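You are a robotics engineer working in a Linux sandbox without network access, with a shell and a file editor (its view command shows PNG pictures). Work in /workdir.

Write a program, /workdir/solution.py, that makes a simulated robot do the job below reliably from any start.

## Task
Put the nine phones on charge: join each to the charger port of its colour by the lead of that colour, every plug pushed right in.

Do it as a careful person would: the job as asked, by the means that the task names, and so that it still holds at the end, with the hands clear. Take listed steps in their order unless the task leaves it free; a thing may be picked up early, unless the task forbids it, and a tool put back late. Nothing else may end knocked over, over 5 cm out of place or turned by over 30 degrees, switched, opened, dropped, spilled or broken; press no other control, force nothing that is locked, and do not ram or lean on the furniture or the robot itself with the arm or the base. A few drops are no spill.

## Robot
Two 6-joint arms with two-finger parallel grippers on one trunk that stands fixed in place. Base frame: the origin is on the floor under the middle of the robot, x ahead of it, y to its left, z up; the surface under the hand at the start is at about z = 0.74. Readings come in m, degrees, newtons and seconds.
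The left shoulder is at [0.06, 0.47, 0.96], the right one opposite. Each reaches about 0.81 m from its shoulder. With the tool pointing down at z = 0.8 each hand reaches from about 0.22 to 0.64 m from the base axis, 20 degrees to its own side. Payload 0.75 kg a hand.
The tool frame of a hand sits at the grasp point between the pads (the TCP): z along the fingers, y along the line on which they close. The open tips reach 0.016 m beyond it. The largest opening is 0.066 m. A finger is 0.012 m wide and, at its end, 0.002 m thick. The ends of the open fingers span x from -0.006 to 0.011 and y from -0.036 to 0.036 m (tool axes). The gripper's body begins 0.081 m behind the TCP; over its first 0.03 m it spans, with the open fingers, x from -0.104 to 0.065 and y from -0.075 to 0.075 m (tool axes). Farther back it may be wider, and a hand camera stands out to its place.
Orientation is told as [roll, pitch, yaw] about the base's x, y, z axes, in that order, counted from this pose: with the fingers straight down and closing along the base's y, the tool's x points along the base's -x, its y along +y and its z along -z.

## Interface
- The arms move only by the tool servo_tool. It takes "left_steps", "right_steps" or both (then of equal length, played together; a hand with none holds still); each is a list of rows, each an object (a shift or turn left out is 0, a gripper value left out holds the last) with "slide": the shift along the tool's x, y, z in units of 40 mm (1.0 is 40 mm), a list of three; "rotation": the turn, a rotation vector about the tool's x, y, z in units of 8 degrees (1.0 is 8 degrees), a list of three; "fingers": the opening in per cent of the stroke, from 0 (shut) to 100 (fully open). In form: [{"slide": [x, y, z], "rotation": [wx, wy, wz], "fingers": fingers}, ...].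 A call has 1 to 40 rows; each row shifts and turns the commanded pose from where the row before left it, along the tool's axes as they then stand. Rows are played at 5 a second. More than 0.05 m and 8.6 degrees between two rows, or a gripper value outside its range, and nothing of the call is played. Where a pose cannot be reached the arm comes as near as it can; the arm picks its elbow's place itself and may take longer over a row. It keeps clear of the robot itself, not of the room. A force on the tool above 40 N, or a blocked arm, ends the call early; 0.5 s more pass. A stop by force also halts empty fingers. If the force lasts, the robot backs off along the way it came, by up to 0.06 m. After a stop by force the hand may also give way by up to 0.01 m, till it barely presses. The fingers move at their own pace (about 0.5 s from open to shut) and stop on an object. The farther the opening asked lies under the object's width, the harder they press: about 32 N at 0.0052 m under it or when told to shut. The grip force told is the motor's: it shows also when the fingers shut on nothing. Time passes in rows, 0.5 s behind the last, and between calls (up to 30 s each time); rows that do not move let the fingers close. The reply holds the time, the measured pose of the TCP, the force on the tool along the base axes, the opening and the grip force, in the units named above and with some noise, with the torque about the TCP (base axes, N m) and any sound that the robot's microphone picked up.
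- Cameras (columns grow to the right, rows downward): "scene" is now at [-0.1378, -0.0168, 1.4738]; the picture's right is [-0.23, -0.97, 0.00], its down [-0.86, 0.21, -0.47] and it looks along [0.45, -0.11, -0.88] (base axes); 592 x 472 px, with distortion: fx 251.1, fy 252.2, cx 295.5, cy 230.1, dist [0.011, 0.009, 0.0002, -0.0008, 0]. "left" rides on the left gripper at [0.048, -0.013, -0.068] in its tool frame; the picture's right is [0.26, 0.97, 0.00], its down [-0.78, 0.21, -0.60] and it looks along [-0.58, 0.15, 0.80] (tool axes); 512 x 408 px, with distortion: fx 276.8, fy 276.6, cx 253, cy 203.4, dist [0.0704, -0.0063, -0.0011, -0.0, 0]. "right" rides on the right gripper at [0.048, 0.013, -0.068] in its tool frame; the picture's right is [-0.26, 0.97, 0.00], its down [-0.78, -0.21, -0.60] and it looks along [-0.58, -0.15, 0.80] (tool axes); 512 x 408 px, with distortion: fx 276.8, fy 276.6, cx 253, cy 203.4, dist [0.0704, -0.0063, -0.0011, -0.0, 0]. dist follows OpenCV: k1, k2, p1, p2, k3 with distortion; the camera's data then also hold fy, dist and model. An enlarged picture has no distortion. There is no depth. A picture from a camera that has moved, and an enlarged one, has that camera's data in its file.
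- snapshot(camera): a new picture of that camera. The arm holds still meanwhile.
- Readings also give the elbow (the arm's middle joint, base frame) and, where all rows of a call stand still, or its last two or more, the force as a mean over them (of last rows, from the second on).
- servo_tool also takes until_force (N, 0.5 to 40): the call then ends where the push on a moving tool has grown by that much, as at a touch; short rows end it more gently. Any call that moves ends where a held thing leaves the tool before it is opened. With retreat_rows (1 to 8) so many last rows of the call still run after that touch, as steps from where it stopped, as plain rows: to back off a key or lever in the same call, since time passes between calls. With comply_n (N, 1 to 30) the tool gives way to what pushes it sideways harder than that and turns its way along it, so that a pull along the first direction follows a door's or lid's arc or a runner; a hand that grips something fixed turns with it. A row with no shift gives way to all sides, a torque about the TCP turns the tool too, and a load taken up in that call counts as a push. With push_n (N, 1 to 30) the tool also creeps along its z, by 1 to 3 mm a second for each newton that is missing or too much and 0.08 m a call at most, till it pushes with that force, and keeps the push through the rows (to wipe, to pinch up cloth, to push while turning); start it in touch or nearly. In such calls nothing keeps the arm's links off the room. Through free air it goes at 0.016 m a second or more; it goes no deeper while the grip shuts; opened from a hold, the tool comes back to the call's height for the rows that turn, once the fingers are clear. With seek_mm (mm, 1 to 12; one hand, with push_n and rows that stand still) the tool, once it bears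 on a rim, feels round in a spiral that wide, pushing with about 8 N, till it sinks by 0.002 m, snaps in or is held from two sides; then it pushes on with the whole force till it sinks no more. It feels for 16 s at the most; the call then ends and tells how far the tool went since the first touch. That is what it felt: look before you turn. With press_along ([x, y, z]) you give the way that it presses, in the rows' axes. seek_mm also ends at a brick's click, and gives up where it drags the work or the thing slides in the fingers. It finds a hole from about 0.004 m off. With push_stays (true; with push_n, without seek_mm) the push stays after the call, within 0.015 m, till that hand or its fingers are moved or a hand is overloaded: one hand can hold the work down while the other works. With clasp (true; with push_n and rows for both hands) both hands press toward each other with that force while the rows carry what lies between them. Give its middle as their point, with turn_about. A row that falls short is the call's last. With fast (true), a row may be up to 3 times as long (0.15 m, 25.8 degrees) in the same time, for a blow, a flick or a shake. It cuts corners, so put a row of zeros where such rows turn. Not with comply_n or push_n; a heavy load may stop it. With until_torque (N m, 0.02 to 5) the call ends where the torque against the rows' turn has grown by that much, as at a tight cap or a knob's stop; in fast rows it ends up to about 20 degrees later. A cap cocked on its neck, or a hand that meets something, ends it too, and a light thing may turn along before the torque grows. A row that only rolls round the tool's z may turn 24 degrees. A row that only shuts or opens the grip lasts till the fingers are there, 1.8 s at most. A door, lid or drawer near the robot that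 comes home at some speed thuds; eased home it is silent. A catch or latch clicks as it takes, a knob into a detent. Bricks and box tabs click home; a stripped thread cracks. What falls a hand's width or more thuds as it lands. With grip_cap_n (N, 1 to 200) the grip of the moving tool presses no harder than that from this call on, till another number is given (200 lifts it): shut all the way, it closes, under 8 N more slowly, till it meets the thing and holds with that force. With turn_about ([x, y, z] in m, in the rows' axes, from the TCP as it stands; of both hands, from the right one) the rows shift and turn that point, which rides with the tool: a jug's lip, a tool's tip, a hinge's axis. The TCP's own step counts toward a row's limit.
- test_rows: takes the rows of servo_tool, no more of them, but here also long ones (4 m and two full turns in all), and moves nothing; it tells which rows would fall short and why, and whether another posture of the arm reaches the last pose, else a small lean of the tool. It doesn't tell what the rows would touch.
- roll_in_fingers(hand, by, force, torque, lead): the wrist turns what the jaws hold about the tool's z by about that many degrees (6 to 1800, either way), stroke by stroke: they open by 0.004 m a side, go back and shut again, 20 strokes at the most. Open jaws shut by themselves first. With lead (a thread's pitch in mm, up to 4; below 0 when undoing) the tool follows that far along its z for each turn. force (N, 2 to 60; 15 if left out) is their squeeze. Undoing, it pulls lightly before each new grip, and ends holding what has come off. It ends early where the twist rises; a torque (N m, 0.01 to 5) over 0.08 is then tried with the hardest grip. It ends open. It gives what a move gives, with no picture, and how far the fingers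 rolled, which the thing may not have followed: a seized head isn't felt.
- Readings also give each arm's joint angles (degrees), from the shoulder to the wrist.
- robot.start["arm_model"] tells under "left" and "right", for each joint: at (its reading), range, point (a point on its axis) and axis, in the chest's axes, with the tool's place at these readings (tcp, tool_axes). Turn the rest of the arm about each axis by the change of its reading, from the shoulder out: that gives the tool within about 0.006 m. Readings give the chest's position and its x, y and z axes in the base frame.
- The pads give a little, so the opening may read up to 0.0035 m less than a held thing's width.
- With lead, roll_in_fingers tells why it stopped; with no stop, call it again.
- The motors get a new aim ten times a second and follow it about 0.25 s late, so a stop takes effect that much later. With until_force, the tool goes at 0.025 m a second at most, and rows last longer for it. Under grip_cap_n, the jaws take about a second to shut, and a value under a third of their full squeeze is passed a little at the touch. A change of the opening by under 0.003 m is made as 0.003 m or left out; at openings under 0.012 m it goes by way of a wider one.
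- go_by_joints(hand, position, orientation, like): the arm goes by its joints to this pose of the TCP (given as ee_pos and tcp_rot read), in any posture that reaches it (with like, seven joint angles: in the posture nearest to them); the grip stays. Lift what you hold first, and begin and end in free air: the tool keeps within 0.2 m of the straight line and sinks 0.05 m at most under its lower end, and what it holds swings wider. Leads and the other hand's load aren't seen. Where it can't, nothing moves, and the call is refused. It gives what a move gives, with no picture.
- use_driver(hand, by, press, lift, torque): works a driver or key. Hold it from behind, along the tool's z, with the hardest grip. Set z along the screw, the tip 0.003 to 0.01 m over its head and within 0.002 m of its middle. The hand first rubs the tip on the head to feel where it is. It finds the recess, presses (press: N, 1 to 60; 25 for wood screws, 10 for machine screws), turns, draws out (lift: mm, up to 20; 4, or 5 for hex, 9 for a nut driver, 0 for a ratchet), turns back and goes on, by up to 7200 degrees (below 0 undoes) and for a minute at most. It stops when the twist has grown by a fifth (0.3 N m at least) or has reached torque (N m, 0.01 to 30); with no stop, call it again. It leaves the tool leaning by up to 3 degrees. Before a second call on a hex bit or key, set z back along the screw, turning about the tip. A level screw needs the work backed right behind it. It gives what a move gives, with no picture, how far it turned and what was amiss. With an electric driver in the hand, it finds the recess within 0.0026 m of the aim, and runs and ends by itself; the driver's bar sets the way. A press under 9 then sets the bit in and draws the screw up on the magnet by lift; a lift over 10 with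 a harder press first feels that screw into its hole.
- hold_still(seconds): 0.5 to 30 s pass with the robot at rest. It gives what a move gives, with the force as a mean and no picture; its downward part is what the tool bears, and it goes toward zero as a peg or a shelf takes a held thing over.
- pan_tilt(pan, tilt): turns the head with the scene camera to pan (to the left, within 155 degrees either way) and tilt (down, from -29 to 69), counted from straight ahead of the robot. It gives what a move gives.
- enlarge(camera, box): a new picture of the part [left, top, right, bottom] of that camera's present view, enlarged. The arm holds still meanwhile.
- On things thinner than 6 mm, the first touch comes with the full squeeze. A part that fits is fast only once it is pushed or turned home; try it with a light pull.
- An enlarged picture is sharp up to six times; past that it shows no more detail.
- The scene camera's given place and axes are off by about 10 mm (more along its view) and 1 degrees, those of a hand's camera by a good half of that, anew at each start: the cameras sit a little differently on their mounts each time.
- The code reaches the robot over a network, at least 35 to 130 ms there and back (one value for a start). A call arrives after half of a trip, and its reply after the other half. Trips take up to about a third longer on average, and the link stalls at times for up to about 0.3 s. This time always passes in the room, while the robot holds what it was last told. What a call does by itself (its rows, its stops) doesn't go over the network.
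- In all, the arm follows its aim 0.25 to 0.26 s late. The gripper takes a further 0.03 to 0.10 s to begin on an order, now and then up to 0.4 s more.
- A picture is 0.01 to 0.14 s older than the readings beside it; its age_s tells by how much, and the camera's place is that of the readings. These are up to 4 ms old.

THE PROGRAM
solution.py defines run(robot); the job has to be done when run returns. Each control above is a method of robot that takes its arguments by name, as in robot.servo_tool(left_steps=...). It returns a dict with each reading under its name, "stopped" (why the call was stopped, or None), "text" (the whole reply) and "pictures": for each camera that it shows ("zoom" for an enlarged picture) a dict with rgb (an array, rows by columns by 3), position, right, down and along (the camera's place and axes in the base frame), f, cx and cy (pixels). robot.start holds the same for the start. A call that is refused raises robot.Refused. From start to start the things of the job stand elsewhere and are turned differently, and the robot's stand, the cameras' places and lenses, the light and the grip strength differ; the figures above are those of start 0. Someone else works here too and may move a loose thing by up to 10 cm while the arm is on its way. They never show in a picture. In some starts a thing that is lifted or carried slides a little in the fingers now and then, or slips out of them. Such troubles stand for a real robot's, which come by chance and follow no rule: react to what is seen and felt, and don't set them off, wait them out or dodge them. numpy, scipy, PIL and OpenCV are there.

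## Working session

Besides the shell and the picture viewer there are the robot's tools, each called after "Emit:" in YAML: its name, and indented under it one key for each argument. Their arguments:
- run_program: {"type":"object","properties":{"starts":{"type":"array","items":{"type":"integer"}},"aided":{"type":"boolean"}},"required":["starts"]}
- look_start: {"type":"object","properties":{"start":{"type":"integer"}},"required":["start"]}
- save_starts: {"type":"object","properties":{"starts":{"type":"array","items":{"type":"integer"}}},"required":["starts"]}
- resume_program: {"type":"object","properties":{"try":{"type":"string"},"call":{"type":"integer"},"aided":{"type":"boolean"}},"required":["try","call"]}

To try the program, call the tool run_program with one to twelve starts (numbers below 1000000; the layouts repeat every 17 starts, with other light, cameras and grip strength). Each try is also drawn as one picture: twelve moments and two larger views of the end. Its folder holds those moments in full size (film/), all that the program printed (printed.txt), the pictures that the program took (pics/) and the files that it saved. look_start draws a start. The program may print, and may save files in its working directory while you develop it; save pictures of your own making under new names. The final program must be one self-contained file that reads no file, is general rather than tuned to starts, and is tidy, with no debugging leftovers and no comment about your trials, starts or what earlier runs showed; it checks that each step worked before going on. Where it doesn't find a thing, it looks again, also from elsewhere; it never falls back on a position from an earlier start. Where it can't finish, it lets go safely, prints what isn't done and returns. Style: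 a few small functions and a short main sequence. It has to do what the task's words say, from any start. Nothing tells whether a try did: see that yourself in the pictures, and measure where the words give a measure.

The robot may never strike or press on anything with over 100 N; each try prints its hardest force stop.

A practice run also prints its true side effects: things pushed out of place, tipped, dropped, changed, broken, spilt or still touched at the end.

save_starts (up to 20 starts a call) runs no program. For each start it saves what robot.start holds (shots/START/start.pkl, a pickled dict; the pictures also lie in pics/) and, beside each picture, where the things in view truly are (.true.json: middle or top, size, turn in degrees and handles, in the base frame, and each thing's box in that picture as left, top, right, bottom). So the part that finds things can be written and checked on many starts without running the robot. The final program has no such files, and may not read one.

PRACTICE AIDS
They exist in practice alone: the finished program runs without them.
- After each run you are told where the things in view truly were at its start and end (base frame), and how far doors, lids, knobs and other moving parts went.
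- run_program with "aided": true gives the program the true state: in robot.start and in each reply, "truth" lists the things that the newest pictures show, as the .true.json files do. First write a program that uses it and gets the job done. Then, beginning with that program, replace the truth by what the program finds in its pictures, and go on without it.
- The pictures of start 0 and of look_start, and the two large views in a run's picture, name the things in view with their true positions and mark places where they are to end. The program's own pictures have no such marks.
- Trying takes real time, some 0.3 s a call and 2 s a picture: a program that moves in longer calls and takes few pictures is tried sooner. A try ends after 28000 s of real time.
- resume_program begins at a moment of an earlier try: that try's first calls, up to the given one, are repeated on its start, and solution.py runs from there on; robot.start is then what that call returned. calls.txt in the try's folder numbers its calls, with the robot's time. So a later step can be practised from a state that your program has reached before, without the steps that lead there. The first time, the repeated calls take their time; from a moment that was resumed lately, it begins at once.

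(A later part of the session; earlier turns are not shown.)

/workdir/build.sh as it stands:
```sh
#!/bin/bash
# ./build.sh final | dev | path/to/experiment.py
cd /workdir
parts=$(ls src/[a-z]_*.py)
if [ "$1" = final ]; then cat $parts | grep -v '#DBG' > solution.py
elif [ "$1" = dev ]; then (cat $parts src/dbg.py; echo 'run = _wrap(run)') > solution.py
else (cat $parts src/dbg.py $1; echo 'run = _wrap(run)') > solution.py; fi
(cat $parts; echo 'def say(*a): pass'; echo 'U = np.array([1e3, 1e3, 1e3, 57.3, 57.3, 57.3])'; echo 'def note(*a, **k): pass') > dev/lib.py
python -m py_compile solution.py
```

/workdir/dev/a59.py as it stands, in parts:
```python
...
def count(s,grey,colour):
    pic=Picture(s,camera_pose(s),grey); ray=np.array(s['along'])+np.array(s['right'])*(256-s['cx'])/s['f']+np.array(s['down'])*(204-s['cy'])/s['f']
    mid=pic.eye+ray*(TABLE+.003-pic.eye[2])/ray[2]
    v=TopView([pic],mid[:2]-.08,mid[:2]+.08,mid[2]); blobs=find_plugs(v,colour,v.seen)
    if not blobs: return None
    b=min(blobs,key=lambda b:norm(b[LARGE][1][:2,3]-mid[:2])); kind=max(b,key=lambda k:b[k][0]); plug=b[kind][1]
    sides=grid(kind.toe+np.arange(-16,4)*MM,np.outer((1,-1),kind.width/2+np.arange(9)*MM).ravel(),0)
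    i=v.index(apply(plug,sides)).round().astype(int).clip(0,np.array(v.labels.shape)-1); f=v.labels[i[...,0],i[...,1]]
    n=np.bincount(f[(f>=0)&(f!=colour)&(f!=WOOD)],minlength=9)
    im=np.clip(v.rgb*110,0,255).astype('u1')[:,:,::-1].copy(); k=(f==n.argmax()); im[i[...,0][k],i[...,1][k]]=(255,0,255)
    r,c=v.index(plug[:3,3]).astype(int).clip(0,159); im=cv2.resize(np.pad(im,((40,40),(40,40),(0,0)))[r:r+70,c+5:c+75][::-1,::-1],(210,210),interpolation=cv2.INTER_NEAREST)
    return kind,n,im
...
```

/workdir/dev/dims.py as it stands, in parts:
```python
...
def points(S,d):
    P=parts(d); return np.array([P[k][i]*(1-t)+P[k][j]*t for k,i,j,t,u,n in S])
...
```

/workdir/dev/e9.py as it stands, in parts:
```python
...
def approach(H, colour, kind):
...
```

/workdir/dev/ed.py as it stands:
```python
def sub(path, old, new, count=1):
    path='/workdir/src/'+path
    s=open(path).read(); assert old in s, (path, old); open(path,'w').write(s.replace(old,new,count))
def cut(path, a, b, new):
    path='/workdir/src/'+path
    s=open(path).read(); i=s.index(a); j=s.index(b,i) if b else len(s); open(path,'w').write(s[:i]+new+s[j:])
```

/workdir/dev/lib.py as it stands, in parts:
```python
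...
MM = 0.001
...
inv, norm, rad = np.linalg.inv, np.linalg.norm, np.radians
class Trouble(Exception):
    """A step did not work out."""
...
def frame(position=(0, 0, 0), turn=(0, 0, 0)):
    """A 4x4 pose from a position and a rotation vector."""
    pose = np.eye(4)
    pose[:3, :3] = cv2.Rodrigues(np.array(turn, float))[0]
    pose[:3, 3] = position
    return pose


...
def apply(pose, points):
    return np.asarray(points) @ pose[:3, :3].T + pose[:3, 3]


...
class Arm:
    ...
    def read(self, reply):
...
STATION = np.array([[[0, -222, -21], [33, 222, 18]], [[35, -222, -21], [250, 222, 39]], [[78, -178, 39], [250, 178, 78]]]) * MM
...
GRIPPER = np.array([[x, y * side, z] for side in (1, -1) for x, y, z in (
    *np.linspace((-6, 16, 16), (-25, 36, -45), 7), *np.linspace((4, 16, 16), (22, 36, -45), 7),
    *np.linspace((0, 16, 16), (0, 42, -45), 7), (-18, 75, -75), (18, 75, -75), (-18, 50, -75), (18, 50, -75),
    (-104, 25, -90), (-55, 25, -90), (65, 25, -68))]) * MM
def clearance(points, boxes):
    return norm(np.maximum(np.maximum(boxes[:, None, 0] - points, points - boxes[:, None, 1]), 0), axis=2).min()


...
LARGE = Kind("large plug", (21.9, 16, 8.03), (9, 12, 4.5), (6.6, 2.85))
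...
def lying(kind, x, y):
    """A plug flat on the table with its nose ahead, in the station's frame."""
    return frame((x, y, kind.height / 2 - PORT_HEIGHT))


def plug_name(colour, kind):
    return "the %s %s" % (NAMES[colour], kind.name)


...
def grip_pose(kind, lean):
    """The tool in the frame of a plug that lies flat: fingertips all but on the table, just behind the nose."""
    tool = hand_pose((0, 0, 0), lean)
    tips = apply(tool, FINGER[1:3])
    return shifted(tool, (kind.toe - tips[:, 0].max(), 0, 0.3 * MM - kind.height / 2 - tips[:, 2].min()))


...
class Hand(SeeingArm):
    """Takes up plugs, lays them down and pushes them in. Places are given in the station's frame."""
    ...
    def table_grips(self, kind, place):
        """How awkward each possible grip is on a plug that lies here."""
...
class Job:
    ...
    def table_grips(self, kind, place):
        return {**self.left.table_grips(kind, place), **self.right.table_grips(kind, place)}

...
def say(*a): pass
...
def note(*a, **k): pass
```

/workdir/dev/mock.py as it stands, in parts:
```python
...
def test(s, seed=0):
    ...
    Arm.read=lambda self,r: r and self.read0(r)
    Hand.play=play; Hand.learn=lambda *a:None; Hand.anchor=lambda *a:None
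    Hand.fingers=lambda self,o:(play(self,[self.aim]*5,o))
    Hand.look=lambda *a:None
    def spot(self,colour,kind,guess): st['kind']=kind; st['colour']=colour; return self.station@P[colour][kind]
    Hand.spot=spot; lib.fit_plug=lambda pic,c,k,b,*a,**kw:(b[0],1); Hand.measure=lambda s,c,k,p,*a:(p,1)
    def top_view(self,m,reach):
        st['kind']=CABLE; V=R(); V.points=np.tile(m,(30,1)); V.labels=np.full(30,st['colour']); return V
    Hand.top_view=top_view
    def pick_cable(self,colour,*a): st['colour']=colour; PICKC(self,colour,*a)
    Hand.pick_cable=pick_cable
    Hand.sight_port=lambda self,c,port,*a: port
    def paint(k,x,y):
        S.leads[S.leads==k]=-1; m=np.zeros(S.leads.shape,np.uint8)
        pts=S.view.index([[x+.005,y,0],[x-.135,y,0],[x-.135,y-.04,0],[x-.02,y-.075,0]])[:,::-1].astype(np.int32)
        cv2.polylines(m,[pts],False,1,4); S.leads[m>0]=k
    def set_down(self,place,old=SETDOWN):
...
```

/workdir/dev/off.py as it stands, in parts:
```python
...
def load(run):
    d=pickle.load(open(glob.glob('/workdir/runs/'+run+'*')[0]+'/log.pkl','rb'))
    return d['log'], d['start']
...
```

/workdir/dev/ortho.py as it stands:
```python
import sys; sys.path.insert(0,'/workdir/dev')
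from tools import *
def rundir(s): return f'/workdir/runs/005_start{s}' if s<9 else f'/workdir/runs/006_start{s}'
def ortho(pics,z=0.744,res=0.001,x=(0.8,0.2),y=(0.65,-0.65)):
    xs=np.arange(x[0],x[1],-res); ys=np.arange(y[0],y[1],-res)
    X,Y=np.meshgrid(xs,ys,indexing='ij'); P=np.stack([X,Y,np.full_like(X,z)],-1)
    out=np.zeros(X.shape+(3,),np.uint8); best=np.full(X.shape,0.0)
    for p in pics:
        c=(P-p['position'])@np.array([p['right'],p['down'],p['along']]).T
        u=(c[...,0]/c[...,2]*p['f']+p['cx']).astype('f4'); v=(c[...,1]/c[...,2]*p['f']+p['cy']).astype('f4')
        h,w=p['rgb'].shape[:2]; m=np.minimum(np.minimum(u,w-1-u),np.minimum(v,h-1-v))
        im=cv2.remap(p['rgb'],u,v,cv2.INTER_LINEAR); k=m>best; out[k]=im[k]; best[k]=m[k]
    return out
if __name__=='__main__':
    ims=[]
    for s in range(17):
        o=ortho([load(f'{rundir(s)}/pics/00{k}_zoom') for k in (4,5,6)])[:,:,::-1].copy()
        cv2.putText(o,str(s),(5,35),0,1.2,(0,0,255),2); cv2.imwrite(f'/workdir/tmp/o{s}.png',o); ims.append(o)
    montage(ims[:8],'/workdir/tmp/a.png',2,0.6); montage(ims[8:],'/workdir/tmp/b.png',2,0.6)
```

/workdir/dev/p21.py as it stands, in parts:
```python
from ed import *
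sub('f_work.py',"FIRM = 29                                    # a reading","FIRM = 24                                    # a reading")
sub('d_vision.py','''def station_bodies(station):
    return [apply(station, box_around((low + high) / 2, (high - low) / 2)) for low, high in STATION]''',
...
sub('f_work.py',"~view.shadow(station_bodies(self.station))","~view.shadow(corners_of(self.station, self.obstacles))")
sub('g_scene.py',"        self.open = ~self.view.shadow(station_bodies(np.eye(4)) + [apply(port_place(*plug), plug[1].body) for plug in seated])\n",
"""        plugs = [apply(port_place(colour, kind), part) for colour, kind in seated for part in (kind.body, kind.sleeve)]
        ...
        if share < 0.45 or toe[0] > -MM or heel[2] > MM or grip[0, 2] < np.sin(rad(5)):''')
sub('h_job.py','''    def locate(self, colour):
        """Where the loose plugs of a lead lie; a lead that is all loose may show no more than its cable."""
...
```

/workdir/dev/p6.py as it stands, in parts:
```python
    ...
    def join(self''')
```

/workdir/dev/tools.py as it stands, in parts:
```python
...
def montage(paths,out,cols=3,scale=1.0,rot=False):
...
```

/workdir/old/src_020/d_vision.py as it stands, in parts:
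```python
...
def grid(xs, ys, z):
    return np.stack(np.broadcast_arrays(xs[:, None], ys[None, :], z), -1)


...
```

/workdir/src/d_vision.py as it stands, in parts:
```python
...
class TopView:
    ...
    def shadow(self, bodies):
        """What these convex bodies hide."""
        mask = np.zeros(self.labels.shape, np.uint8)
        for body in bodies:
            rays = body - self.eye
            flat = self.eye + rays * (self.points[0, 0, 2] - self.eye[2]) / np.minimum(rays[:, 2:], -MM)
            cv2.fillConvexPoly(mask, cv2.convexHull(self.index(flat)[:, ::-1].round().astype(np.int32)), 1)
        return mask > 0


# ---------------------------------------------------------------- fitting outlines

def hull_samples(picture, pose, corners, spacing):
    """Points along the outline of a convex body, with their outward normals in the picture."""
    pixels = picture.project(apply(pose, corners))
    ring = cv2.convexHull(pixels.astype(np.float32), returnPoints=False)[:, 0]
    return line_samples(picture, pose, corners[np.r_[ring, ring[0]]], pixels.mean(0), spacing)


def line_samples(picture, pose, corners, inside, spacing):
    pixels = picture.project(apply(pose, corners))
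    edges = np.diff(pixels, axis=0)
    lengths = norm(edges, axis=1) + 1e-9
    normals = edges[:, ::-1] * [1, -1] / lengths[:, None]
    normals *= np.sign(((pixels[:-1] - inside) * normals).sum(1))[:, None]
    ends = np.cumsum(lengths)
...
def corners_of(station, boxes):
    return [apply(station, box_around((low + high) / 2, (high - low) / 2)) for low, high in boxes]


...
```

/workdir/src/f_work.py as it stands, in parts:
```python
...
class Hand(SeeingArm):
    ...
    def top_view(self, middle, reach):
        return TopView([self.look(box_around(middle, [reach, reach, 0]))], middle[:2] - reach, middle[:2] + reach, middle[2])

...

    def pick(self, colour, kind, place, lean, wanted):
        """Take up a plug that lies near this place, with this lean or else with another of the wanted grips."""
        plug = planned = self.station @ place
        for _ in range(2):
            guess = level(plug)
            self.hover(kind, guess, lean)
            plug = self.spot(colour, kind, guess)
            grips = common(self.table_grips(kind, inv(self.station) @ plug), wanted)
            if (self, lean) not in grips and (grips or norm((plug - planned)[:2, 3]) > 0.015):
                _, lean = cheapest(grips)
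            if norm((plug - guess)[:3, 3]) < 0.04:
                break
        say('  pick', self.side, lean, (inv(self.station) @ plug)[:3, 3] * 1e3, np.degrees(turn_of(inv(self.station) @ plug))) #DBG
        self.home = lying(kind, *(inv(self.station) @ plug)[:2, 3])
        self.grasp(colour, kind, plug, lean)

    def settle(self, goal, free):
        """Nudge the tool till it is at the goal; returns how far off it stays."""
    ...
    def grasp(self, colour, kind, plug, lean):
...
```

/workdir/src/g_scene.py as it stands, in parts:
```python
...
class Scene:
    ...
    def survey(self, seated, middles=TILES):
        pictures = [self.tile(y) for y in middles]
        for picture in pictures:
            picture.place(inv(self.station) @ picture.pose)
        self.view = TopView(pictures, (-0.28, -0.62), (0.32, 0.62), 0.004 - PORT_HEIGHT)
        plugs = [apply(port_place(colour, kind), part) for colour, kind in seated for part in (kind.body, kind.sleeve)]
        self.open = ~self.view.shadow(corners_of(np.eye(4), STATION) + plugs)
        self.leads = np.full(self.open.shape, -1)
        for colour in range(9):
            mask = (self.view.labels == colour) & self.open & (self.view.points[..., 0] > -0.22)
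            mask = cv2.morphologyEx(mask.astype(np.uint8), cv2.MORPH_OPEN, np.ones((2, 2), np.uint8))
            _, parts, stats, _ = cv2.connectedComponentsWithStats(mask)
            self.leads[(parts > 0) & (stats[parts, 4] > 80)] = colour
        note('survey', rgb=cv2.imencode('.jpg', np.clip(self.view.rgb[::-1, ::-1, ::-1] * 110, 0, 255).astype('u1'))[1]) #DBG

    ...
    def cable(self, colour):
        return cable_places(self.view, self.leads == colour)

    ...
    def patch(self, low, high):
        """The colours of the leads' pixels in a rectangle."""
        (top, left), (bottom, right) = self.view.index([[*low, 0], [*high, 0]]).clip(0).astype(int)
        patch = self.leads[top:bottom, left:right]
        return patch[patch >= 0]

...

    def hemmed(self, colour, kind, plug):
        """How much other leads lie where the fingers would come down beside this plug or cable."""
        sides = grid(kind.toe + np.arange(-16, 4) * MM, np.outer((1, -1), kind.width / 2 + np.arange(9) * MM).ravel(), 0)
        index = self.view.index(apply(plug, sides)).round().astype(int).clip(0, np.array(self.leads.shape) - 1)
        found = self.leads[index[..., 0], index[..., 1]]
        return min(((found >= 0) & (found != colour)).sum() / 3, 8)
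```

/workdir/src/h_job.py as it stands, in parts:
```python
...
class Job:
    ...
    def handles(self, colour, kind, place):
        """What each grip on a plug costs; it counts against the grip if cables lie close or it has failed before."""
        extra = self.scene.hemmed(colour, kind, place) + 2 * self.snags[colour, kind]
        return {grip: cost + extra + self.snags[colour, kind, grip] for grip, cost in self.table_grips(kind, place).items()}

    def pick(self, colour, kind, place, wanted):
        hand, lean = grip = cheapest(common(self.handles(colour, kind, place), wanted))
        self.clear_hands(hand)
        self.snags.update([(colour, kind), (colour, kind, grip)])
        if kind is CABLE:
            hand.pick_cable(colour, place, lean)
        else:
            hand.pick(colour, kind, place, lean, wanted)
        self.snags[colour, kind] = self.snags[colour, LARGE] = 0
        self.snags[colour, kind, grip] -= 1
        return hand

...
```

View /workdir/tmp/a.png

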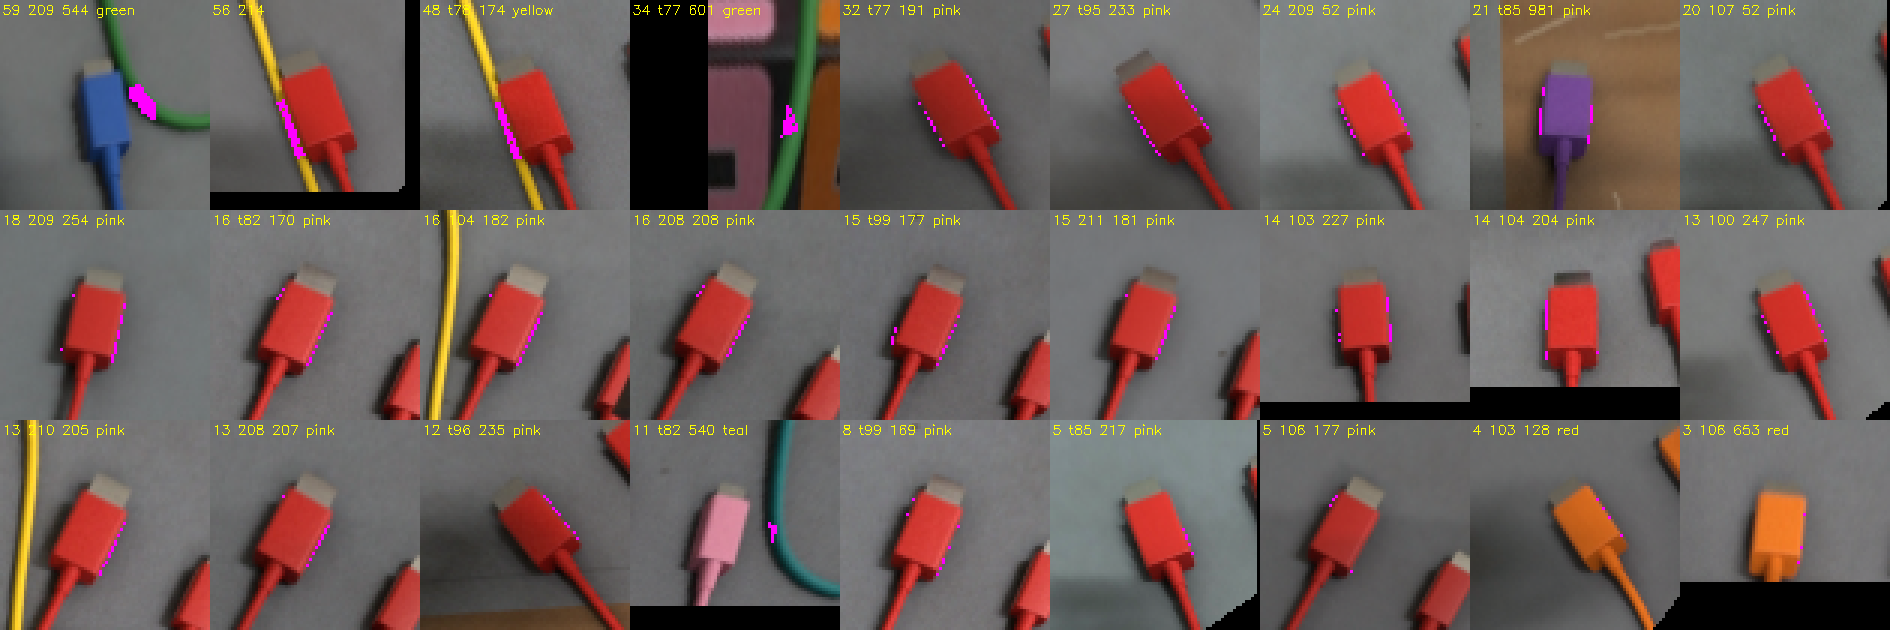

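```bash
cd /workdir/dev; cat > p22.py <<'E'
from ed import *
sub('d_vision.py','''        return mask > 0

''','''        return mask > 0

    def trace_leads(self, allowed):
        """Keep, as `leads`, the labels of the leads' colours without specks and fringes."""
        self.leads = np.full(self.labels.shape, -1)
        for colour in range(9):
            mask = cv2.morphologyEx(((self.labels == colour) & allowed).astype(np.uint8), cv2.MORPH_OPEN, np.ones((2, 2), np.uint8))
            _, parts, stats, _ = cv2.connectedComponentsWithStats(mask)
            self.leads[(parts > 0) & (stats[parts, 4] > 80)] = colour

    def hemming(self, colour, kind, plug):
        """How many pixels of other leads lie where the fingers would come down beside this plug or cable."""
        sides = grid(kind.toe + np.arange(-16, 4) * MM, np.outer((1, -1), kind.width / 2 + np.arange(9) * MM).ravel(), 0)
        index = self.index(apply(plug, sides)).round().astype(int).clip(0, np.array(self.leads.shape) - 1)
        found = self.leads[index[..., 0], index[..., 1]]
        return ((found >= 0) & (found != colour)).sum()

''')
cut('g_scene.py',"        self.leads = np.full(self.open.shape, -1)","        note('survey'","        self.view.trace_leads(self.open & (self.view.points[..., 0] > -0.22))\n")
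cut('g_scene.py',"\n    def hemmed(",None,"")
sub('g_scene.py',"self.leads == colour","self.view.leads == colour")
sub('g_scene.py',"patch = self.leads[","patch = self.view.leads[")
sub('h_job.py',"extra = self.scene.hemmed(colour, kind, place) +","extra = min(self.scene.view.hemming(colour, kind, place) / 3, 8) +")
sub('f_work.py','''    def pick(self, colour, kind, place, lean, wanted):
        """Take up a plug that lies near this place, with this lean or else with another of the wanted grips."""''',
'''    def approach(self, colour, kind, place, lean, wanted):
        """Hover over a plug that lies near this place; returns its pose and this lean, or else that of another wanted grip."""''')
sub('f_work.py','''        self.grasp(colour, kind, plug, lean)

    def settle''','''        return plug, lean

    def hemmed(self, colour, kind, plug):
        """Whether the fingers would pinch another lead along with this plug, which may hide that lead from the head."""
        view = self.top_view(plug[:3, 3], 0.06)
        view.trace_leads(~view.shadow(corners_of(self.station, self.obstacles)))
        say('   hemming', view.hemming(colour, kind, plug)) #DBG
        return view.hemming(colour, kind, plug) > 12

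    def settle''')
sub('h_job.py','''            hand.pick(colour, kind, place, lean, wanted)
''','''            plug, lean = hand.approach(colour, kind, place, lean, wanted)
            if kind is LARGE and self.snags[colour, kind] < 4 and hand.hemmed(colour, kind, plug):
                self.snags[colour, kind] += 3
                raise Trouble("another lead lies against %s" % plug_name(colour, kind))
            hand.grasp(colour, kind, plug, lean)
''')
sub('h_job.py','''    def pick(self, colour, kind, place, wanted):
''','''    def pick(self, colour, kind, place, wanted):
        """Take a thing up with the best of the wanted grips; returns the hand. A plug that is hemmed in gives way to its cable."""
''')
E
python p22.py; cd ..; ./build.sh dev; tail -5 src/g_scene.py; cd dev
sed -i 's/S\.leads/S.view.leads/g; s/    Hand.top_view=top_view/    Hand.top_view=top_view; Hand.hemmed=lambda *a: False/' mock.py
python - <<'E'
import re
s=open('a59.py').read()
s=s.replace("f=v.labels[i[...,0],i[...,1]]","v.trace_leads(v.seen); f=v.leads[i[...,0],i[...,1]]")
open('a59.py','w').write(s)
E
(python a59.py $(ls ../runs | grep -E '^(030|036|037|038|042|043)') > ../tmp/l1.txt 2>&1 &) ; for s in 215 216; do awk '{printf "%s", substr($4,1,1)}' ../runs/044_start$s/calls.txt | cut -c1-620; echo; done
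```

```text
    def crowding(self, colour, x, y):
        """How much other leads are in the way if this one's large plug is laid here: most of all those that are needed before it."""
        plug, lead, around = (self.patch((x - back, y - right), (x + ahead, y + left)) for back, ahead, right, left in
                              ((0.035, 0.012, 0.022, 0.022), (0.145, 0.012, 0.08, 0.015), (0.16, 0.025, 0.095, 0.03)))
        return min(((plug != colour).sum() + (lead < colour).sum()) / 20, 20) + min((around != colour).sum() / 120, 8)
sgsgpseeeeeseseseeseseseseseseseeseseseseeeeeeeeeseesessssshshsssssseeeeeeseeseseeeeeeeeeseesessssssgshshsssssseeeeeeseesessshshsssssseeeseesesssshshsssssseeeeeeeeeseesesssshshsssssseeeseesessssshshsssssseeeeeeeeeseesessssshshsesesesesssssssssssgssssssssssssgsseseeeseesesssshssesesesssssssssssssgsseseeeeeeseesessssssseeeeeeseesesssshshsssssseeeseesesssssshshsesesesesssssssssssssgsseseeeseesessshssesesesssssssssssssgsseseeeeeeseesessssshshsesesesessssssssssssssgsseseeeseesesssshssesesesssssssssgsssssssssssgsseseeeeeeseesessssssshshsssssseeeseesessssshshsesesesesssssssssssssgsseseeeseesessssssshssesesesssssssssssss

sgsgpseeeeeseseseeseseseseseseseeseseseseseeeeeeeeeseesesssshshsssssseeeseesesssssshshsssssseeeeeeeeeseesessshshsssssseeeseesesssssshshsssssseeeeeeseesesssshshsesesesesssssssssssssgsseseeeseesesssshssesesesssssssssssssgsseseeeeeeseesesssssseeeeeeseesessssssgshshsssssseeeseesessssshshsesesesesssssssssssssgsseseeeseesesssshssesesessssssssssssgsseseeeeeeseesessshshsesesesessssssssssssssgsseseeeseesesssshssesesesssssssssssgsssssssssssgsseseeeeeeseesesssshshsssssseeeseesesssshshsesesesessssssssssssssgsseseeeseesessshssesesesssssssssssgsssssssssssgsseseeeeeeseesessssshshsssssseeeseesessshshsesesesesssssssssssssgsseseee
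```

```bash
cd /workdir/dev; python - <<'E'
import glob, json, os, cv2, numpy as np
from tools import montage
ims=[]
for s,call in ((215,331),(216,232)):
    d=f'/workdir/runs/044_start{s}'
    calls=[l.split()[3] for l in open(d+'/calls.txt')]
    txt=''.join(c[0] for c in calls); i=txt.index('seesesssssseeeeee') if 'seesesssssseeeeee' in txt else txt.index('seesessssssseeeeee')
    k=sum(c=='enlarge' for c in calls[:i])
    js=sorted(glob.glob(d+'/pics/*_zoom.png'),key=lambda f:int(os.path.basename(f).split('_')[0]))
    print(s,i,k)
    for f in (js[k-1],js[k],js[k+2],js[k+5],js[k+9]):
        im=cv2.resize(cv2.imread(f),(512,408)); cv2.putText(im,os.path.basename(f),(3,26),0,.9,(0,255,255),2); ims.append(im)
montage(ims,'/workdir/tmp/b.png',5,.78)
E
```

```text
215 307 119
216 229 87
```

View /workdir/tmp/b.png

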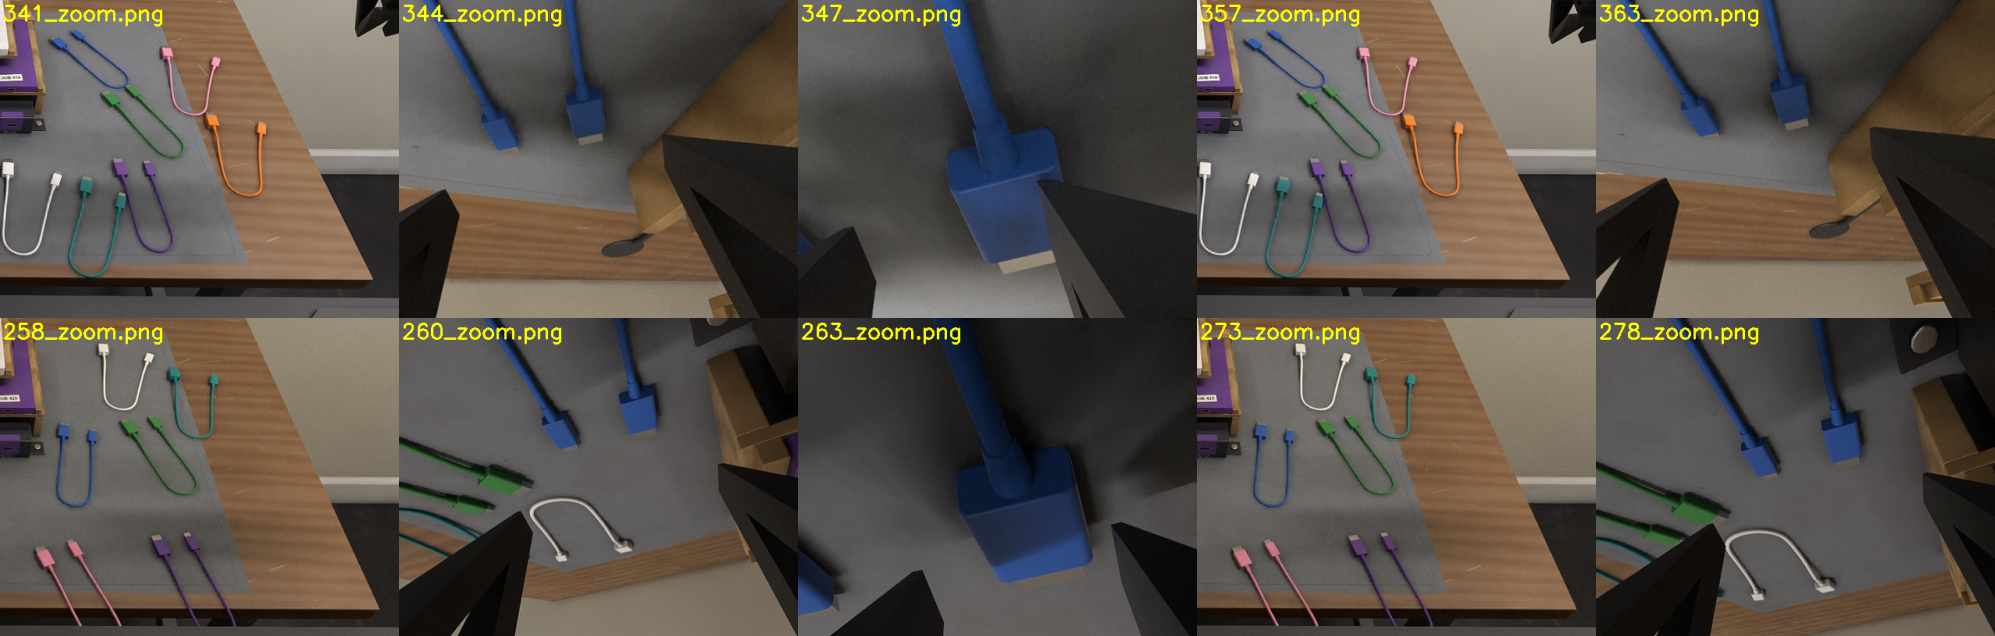

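```bash
cd /workdir/dev; python - <<'E'
import pickle
from lib import *
for s,(x,y,h,sy) in {11:(.677,-.243,34,.03),12:(.528,-.179,-10,.08)}.items():
    class R: Refused=KeyError; start=pickle.load(open(f'/workdir/shots/{s}/start.pkl','rb'))
    H=Hand(R,'right'); H.station=frame((.48,sy,.761))
    place=lying(LARGE,x-.48,y-sy)@frame(turn=rad(h)*Z)@frame(-LARGE.middle)
    g=H.table_grips(LARGE,place)
    for l in LARGE.leans:
        pts=apply(place@grip_pose(LARGE,l),GRIPPER); d=[clearance(p[None],STATION) for p in pts]; i=np.argmin(d)
        print(s,l,'room %.1f'%(d[i]*1e3),(GRIPPER[i]*1e3).round(),(pts[i]*1e3).round(),'cost',round(g.get((H,l),np.inf),2))
E
cat ../tmp/l1.txt
```

```text
11 -20 room 0.0 [-25.  36. -45.] [ 214. -218.   30.] cost inf
11 -10 room 1.2 [-25.  36. -45.] [ 207. -223.   36.] cost inf
11 0 room 7.1 [-25.  36. -45.] [ 198. -229.   41.] cost inf
11 10 room 14.2 [-25.  36. -45.] [ 189. -235.   45.] cost inf
11 20 room 20.7 [-25.  36. -45.] [ 180. -241.   47.] cost 2.03
11 25 room 23.7 [-25.  36. -45.] [ 175. -244.   47.] cost 0.88
11 30 room 25.4 [ 18.  75. -75.] [ 105. -244.   51.] cost 0.23
11 35 room 26.3 [ 18.  75. -75.] [ 101. -247.   46.] cost 0.35
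11 40 room 27.4 [-18.  75. -75.] [ 120. -235.   63.] cost 0.92
11 45 room 26.1 [-18.  75. -75.] [ 114. -238.   59.] cost 2.15
11 50 room 25.3 [-18.  75. -75.] [ 109. -242.   55.] cost 2.53
12 -20 room 0.0 [  0.  42. -45.] [  77. -221.   39.] cost inf
12 -10 room 1.4 [  0.  42. -45.] [  66. -220.   40.] cost inf
12 0 room 0.0 [  0.  38. -35.] [  55. -222.   30.] cost inf
12 10 room 0.0 [  0.  38. -35.] [  46. -220.   30.] cost inf
12 20 room 0.0 [  0.  38. -35.] [  38. -219.   29.] cost inf
12 25 room 0.6 [  0.  38. -35.] [  34. -218.   27.] cost inf
12 30 room 0.0 [ 19.  33. -35.] [  14. -220.   16.] cost inf
12 35 room 0.0 [ 19.  33. -35.] [  11. -219.   12.] cost inf
12 40 room 0.0 [ 19.  33. -35.] [   9. -219.    9.] cost inf
12 45 room 0.0 [ 19.  33. -35.] [   7. -219.    5.] cost inf
12 50 room 0.0 [ 19.  33. -35.] [   6. -218.    1.] cost inf
```

```bash
cd /workdir/dev; sleep 45; cat ../tmp/l1.txt; timeout 300 python mock.py 10 2>&1 | tail -3 | cut -c1-200; cd ..; ./build.sh final; python dev/unused.py; grep -n "def pick" -A22 solution.py | sed -n '/Take a thing up/,+20p'
```

```text
214 large plug [ 0  0 55  0  0  0  0  0  0]
529 231 [61 55 51 49 17  0  0  0  0  0  0  0  0  0  0  0  0  0  0  0  0  0  0  0
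  0  0  0  0  0  0  0  0  0  0  0  0  0  0  0  0  0  0  0  0  0  0  0  0
  0  0  0  0  0  0  0  0  0  0  0  0]
10 [0.48 0.03] seated 18 relays 7 t 808 cpu 17 room 0 l30/40 l20/40 l30/40 l25/40 l30/40 l30/40 l30/40 l30/40 r30/40 l30/40 r25/40 r35/40 r10/40 r30/40 r30/40 r30/40 r30/40 r30/40
     white orange orange teal teal blue green [] {('push', 'press', 'left', 'large plug', 30, 'st'): [-5.0, 179.0, 15.0, np.float64(1.8)], ('let_go', 'push_in', 'left', 'large plug', 30, 'st'): [10.0,
long fit_outline 23
long fit_plug 25
undefined {'tries'}
1423-        """Take a thing up with the best of the wanted grips; returns the hand. A plug that is hemmed in gives way to its cable."""
1424-        hand, lean = grip = cheapest(common(self.handles(colour, kind, place), wanted))
1425-        self.clear_hands(hand)
1426-        self.snags.update([(colour, kind), (colour, kind, grip)])
1427-        if kind is CABLE:
1428-            hand.pick_cable(colour, place, lean)
1429-        else:
1430-            plug, lean = hand.approach(colour, kind, place, lean, wanted)
1431-            if kind is LARGE and self.snags[colour, kind] < 4 and hand.hemmed(colour, kind, plug):
1432-                self.snags[colour, kind] += 3
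1433-                raise Trouble("another lead lies against %s" % plug_name(colour, kind))
1434-            hand.grasp(colour, kind, plug, lean)
1435-        self.snags[colour, kind] = self.snags[colour, LARGE] = 0
1436-        self.snags[colour, kind, grip] -= 1
1437-        return hand
1438-
1439-    def takers(self, colour):
1440-        """The hands that can bring a lead to its port; the right one can always pass it on."""
1441-        costs = self.port_grips(colour, LARGE)
1442-        return {hand for (hand, _), cost in costs.items() if cost < max(2, min(costs.values()) + 0.1)} | {self.right}
1443-
```

```bash
cd /workdir; cp solution.py old/solution_045.py; rm -rf old/src_045; cp -r src old/src_045; rm tmp/loc1.pkl tmp/loc2.pkl; cd dev; python endv.py 044
```

```text
(no output)
```

Emit:
run_program:
  starts: [231,217,218,219]

```text
start 231: the program ran to its end; ended at 1274 s after 1178 calls; force stops 4, the hardest at 40 N; side effects: none; picture: runs/045_start231/film.png
truly, at the start (base frame, m): red charging lead middle [0.303, 0.277, 0.742]; red large plug middle [0.367, 0.327, 0.744], turned -67.0 degrees; red small plug middle [0.382, 0.287, 0.743], turned -67.0 degrees; blue charging lead middle [0.505, -0.236, 0.742]; blue large plug middle [0.585, -0.262, 0.744], turned -122.0 degrees; blue small plug middle [0.558, -0.294, 0.743], turned -122.0 degrees; yellow charging lead middle [0.352, 0.354, 0.742]; yellow large plug middle [0.418, 0.401, 0.744], turned -68.0 degrees; yellow small plug middle [0.432, 0.362, 0.743], turned -68.0 degrees; green charging lead middle [0.45, -0.403, 0.742]; green large plug middle [0.505, -0.342, 0.744], turned -57.0 degrees; green small plug middle [0.526, -0.378, 0.743], turned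 -57.0 degrees; pink charging lead middle [0.279, -0.271, 0.742]; pink large plug middle [0.354, -0.239, 0.744], turned -82.0 degrees; pink small plug middle [0.358, -0.279, 0.743], turned -83.0 degrees; orange charging lead middle [0.595, 0.312, 0.742]
truly, at the end (base frame, m): red charging lead middle [0.421, 0.181, 0.774]; red large plug middle [0.47, 0.202, 0.762], turned -90.0 degrees; red small plug middle [0.51, 0.202, 0.797], turned -90.0 degrees; blue charging lead middle [0.455, 0.145, 0.794]; blue large plug middle [0.47, 0.159, 0.762], turned -90.0 degrees; yellow charging lead middle [0.421, 0.097, 0.772]; yellow large plug middle [0.47, 0.116, 0.762], turned -90.0 degrees; yellow small plug middle [0.51, 0.116, 0.797], turned -90.0 degrees; green charging lead middle [0.456, 0.06, 0.8]; green large plug middle [0.47, 0.073, 0.762], turned -90.0 degrees; pink charging lead middle [0.421, 0.01, 0.772]; pink large plug middle [0.47, 0.03, 0.762], turned -90.0 degrees; orange charging lead middle [0.454, -0.029, 0.789]; orange large plug middle [0.469, -0.013, 0.762], turned -90.0 degrees; orange small plug middle [0.55, -0.012, 0.835], turned -90.0 degrees; teal charging lead middle [0.422, -0.051, 0.766]
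Trouble: another lead lies against the red large plug.
Trouble: the left arm was stopped.
Trouble: the white small plug sits badly in the fingers.

start 217: the program ran to its end; ended at 1118 s after 1051 calls; force stops 1, the hardest at 40 N; side effects: none; picture: runs/045_start217/film.png
truly, at the start (base frame, m): red charging lead middle [0.252, 0.208, 0.742]; red large plug middle [0.334, 0.212, 0.744], turned -102.0 degrees; red small plug middle [0.322, 0.171, 0.743], turned -102.0 degrees; blue charging lead middle [0.465, -0.363, 0.742]; blue large plug middle [0.53, -0.313, 0.744], turned -67.0 degrees; blue small plug middle [0.543, -0.35, 0.743], turned -65.0 degrees; yellow charging lead middle [0.331, 0.355, 0.742]; yellow large plug middle [0.386, 0.415, 0.744], turned -57.0 degrees; yellow small plug middle [0.407, 0.379, 0.743], turned -57.0 degrees; green charging lead middle [0.601, -0.375, 0.742]; green large plug middle [0.682, -0.364, 0.744], turned -97.0 degrees; green small plug middle [0.674, -0.405, 0.743], turned -97.0 degrees; pink charging lead middle [0.263, -0.265, 0.742]; pink large plug middle [0.331, -0.219, 0.744], turned -71.0 degrees; pink small plug middle [0.343, -0.259, 0.743], turned -71.0 degrees; orange charging lead middle [0.519, 0.244, 0.742]
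truly, at the end (base frame, m): red charging lead middle [0.421, 0.132, 0.772]; red large plug middle [0.47, 0.152, 0.762], turned -90.0 degrees; red small plug middle [0.51, 0.152, 0.797], turned -90.0 degrees; blue charging lead middle [0.456, 0.096, 0.794]; blue large plug middle [0.47, 0.109, 0.762], turned -90.0 degrees; blue small plug middle [0.55, 0.11, 0.835], turned -90.0 degrees; yellow charging lead middle [0.421, 0.047, 0.77]; yellow large plug middle [0.47, 0.066, 0.762], turned -90.0 degrees; yellow small plug middle [0.51, 0.066, 0.797], turned -90.0 degrees; green charging lead middle [0.457, 0.008, 0.802]; green large plug middle [0.47, 0.023, 0.762], turned -90.0 degrees; pink charging lead middle [0.421, -0.042, 0.773]; pink large plug middle [0.47, -0.02, 0.762], turned -90.0 degrees; pink small plug middle [0.51, -0.02, 0.797], turned -90.0 degrees; orange charging lead middle [0.454, -0.076, 0.793]; orange large plug middle [0.47, -0.063, 0.762], turned -90.0 degrees
Trouble: the blue small plug sits badly in the fingers.

start 218: the program ran to its end; ended at 1247 s after 1174 calls; force stops 1, the hardest at 40 N; side effects: none; picture: runs/045_start218/film.png
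truly, at the start (base frame, m): red charging lead middle [0.292, 0.269, 0.742]; red large plug middle [0.372, 0.252, 0.744], turned -117.0 degrees; red small plug middle [0.351, 0.216, 0.743], turned -117.0 degrees; blue charging lead middle [0.556, -0.23, 0.742]; blue large plug middle [0.636, -0.254, 0.744], turned -125.0 degrees; blue small plug middle [0.61, -0.287, 0.743], turned -125.0 degrees; yellow charging lead middle [0.369, 0.456, 0.743]; yellow large plug middle [0.45, 0.454, 0.744], turned -106.0 degrees; yellow small plug middle [0.437, 0.414, 0.743], turned -107.0 degrees; green charging lead middle [0.42, -0.435, 0.742]; green large plug middle [0.489, -0.39, 0.744], turned -72.0 degrees; green small plug middle [0.5, -0.431, 0.743], turned -72.0 degrees; pink charging lead middle [0.319, -0.203, 0.742]; pink large plug middle [0.401, -0.205, 0.744], turned -107.0 degrees; pink small plug middle [0.387, -0.245, 0.743], turned -107.0 degrees; orange charging lead middle [0.505, 0.358, 0.742]
truly, at the end (base frame, m): red charging lead middle [0.422, 0.181, 0.769]; red large plug middle [0.469, 0.202, 0.762], turned -90.0 degrees; red small plug middle [0.51, 0.202, 0.797], turned -90.0 degrees; blue charging lead middle [0.461, 0.144, 0.787]; blue large plug middle [0.469, 0.159, 0.762], turned -90.0 degrees; blue small plug middle [0.55, 0.16, 0.835], turned -90.0 degrees; yellow charging lead middle [0.422, 0.098, 0.764]; yellow large plug middle [0.469, 0.116, 0.762], turned -90.0 degrees; yellow small plug middle [0.51, 0.116, 0.797], turned -90.0 degrees; green charging lead middle [0.457, 0.06, 0.802]; green large plug middle [0.469, 0.073, 0.762], turned -90.0 degrees; green small plug middle [0.55, 0.073, 0.835], turned -90.0 degrees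; pink charging lead middle [0.422, 0.009, 0.771]; pink large plug middle [0.47, 0.03, 0.762], turned -90.0 degrees; pink small plug middle [0.51, 0.03, 0.797], turned -90.0 degrees; orange charging lead middle [0.455, -0.028, 0.787]
Trouble: the red large plug sits badly in the fingers.

start 219: the program ran to its end; ended at 1191 s after 1099 calls; force stops 0; side effects: none; picture: runs/045_start219/film.png
truly, at the start (base frame, m): red charging lead middle [0.341, 0.247, 0.742]; red large plug middle [0.408, 0.294, 0.744], turned -70.0 degrees; red small plug middle [0.421, 0.253, 0.743], turned -70.0 degrees; blue charging lead middle [0.548, -0.261, 0.742]; blue large plug middle [0.63, -0.256, 0.744], turned -102.0 degrees; blue small plug middle [0.619, -0.297, 0.743], turned -102.0 degrees; yellow charging lead middle [0.265, 0.389, 0.742]; yellow large plug middle [0.345, 0.407, 0.744], turned -92.0 degrees; yellow small plug middle [0.341, 0.365, 0.744], turned -92.0 degrees; green charging lead middle [0.619, -0.329, 0.742]; green large plug middle [0.701, -0.33, 0.744], turned -106.0 degrees; green small plug middle [0.687, -0.37, 0.743], turned -106.0 degrees; pink charging lead middle [0.259, -0.176, 0.742]; pink large plug middle [0.339, -0.194, 0.744], turned -117.0 degrees; pink small plug middle [0.318, -0.23, 0.743], turned -117.0 degrees; orange charging lead middle [0.577, 0.306, 0.742]
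truly, at the end (base frame, m): red charging lead middle [0.421, 0.181, 0.772]; red large plug middle [0.47, 0.202, 0.762], turned -90.0 degrees; red small plug middle [0.51, 0.202, 0.797], turned -90.0 degrees; blue charging lead middle [0.454, 0.146, 0.795]; blue large plug middle [0.47, 0.159, 0.762], turned -90.0 degrees; blue small plug middle [0.55, 0.16, 0.835], turned -90.0 degrees; yellow charging lead middle [0.421, 0.095, 0.773]; yellow large plug middle [0.47, 0.116, 0.762], turned -90.0 degrees; yellow small plug middle [0.51, 0.116, 0.797], turned -90.0 degrees; green charging lead middle [0.456, 0.06, 0.794]; green large plug middle [0.47, 0.073, 0.762], turned -90.0 degrees; green small plug middle [0.55, 0.073, 0.835], turned -90.0 degrees; pink charging lead middle [0.422, 0.008, 0.772]; pink large plug middle [0.47, 0.03, 0.762], turned -90.0 degrees; pink small plug middle [0.51, 0.03, 0.797], turned -90.0 degrees; orange charging lead middle [0.455, -0.026, 0.787]
Trouble: the red small plug sits badly in the fingers.
Trouble: something is in the way beside the green large plug.
```

```bash
cd /workdir/dev; cp ../tmp/end.png ../tmp/end044.png; python endv.py 045; for s in 231 217 218 219; do awk '{printf "%s", substr($4,1,1)}' ../runs/045_start$s/calls.txt > ../tmp/seq$s.txt; grep -bo "sssss*e*e*e" ../tmp/seq$s.txt | wc -l; done; python - <<'E'
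import re,glob,os,cv2,json
from tools import montage
ims=[]
for s in (231,217,218,219):
    d=f'/workdir/runs/045_start{s}'; t=open(f'/workdir/tmp/seq{s}.txt').read()
    js=sorted(glob.glob(d+'/pics/*_zoom.png'),key=lambda f:int(os.path.basename(f).split('_')[0]))
    head=[json.load(open(f[:-3]+'json'))['position'][2]>1.3 for f in js]
    idx=[i for i,c in enumerate(t) if c=='e']
    for k,i in enumerate(idx[:-1]):
        if not head[k] and head[k+1] and re.match(r's{5,}e',t[i+1:]) and 'h' in t[i-6:i]:
            print(s,i,t[i-14:i+14],os.path.basename(js[k]))
            for f in (js[k-3+head[k-1]*-1+2],js[k]):
                im=cv2.resize(cv2.imread(f),(512,408)); cv2.putText(im,f'{s} '+os.path.basename(f),(3,26),0,.9,(0,255,255),2); ims.append(im)
montage(ims,'/workdir/tmp/b.png',4,.9)
E
```

```text
12
8
9
10
231 1043 esessssssgshssessssssseeesee 1101_zoom.png
217 390 eeseesesssshssessssssseeesee 431_zoom.png
218 200 sssshshseshsesessssssseeeeee 230_zoom.png
219 279 esessssssgshssessssssseeesee 314_zoom.png
```

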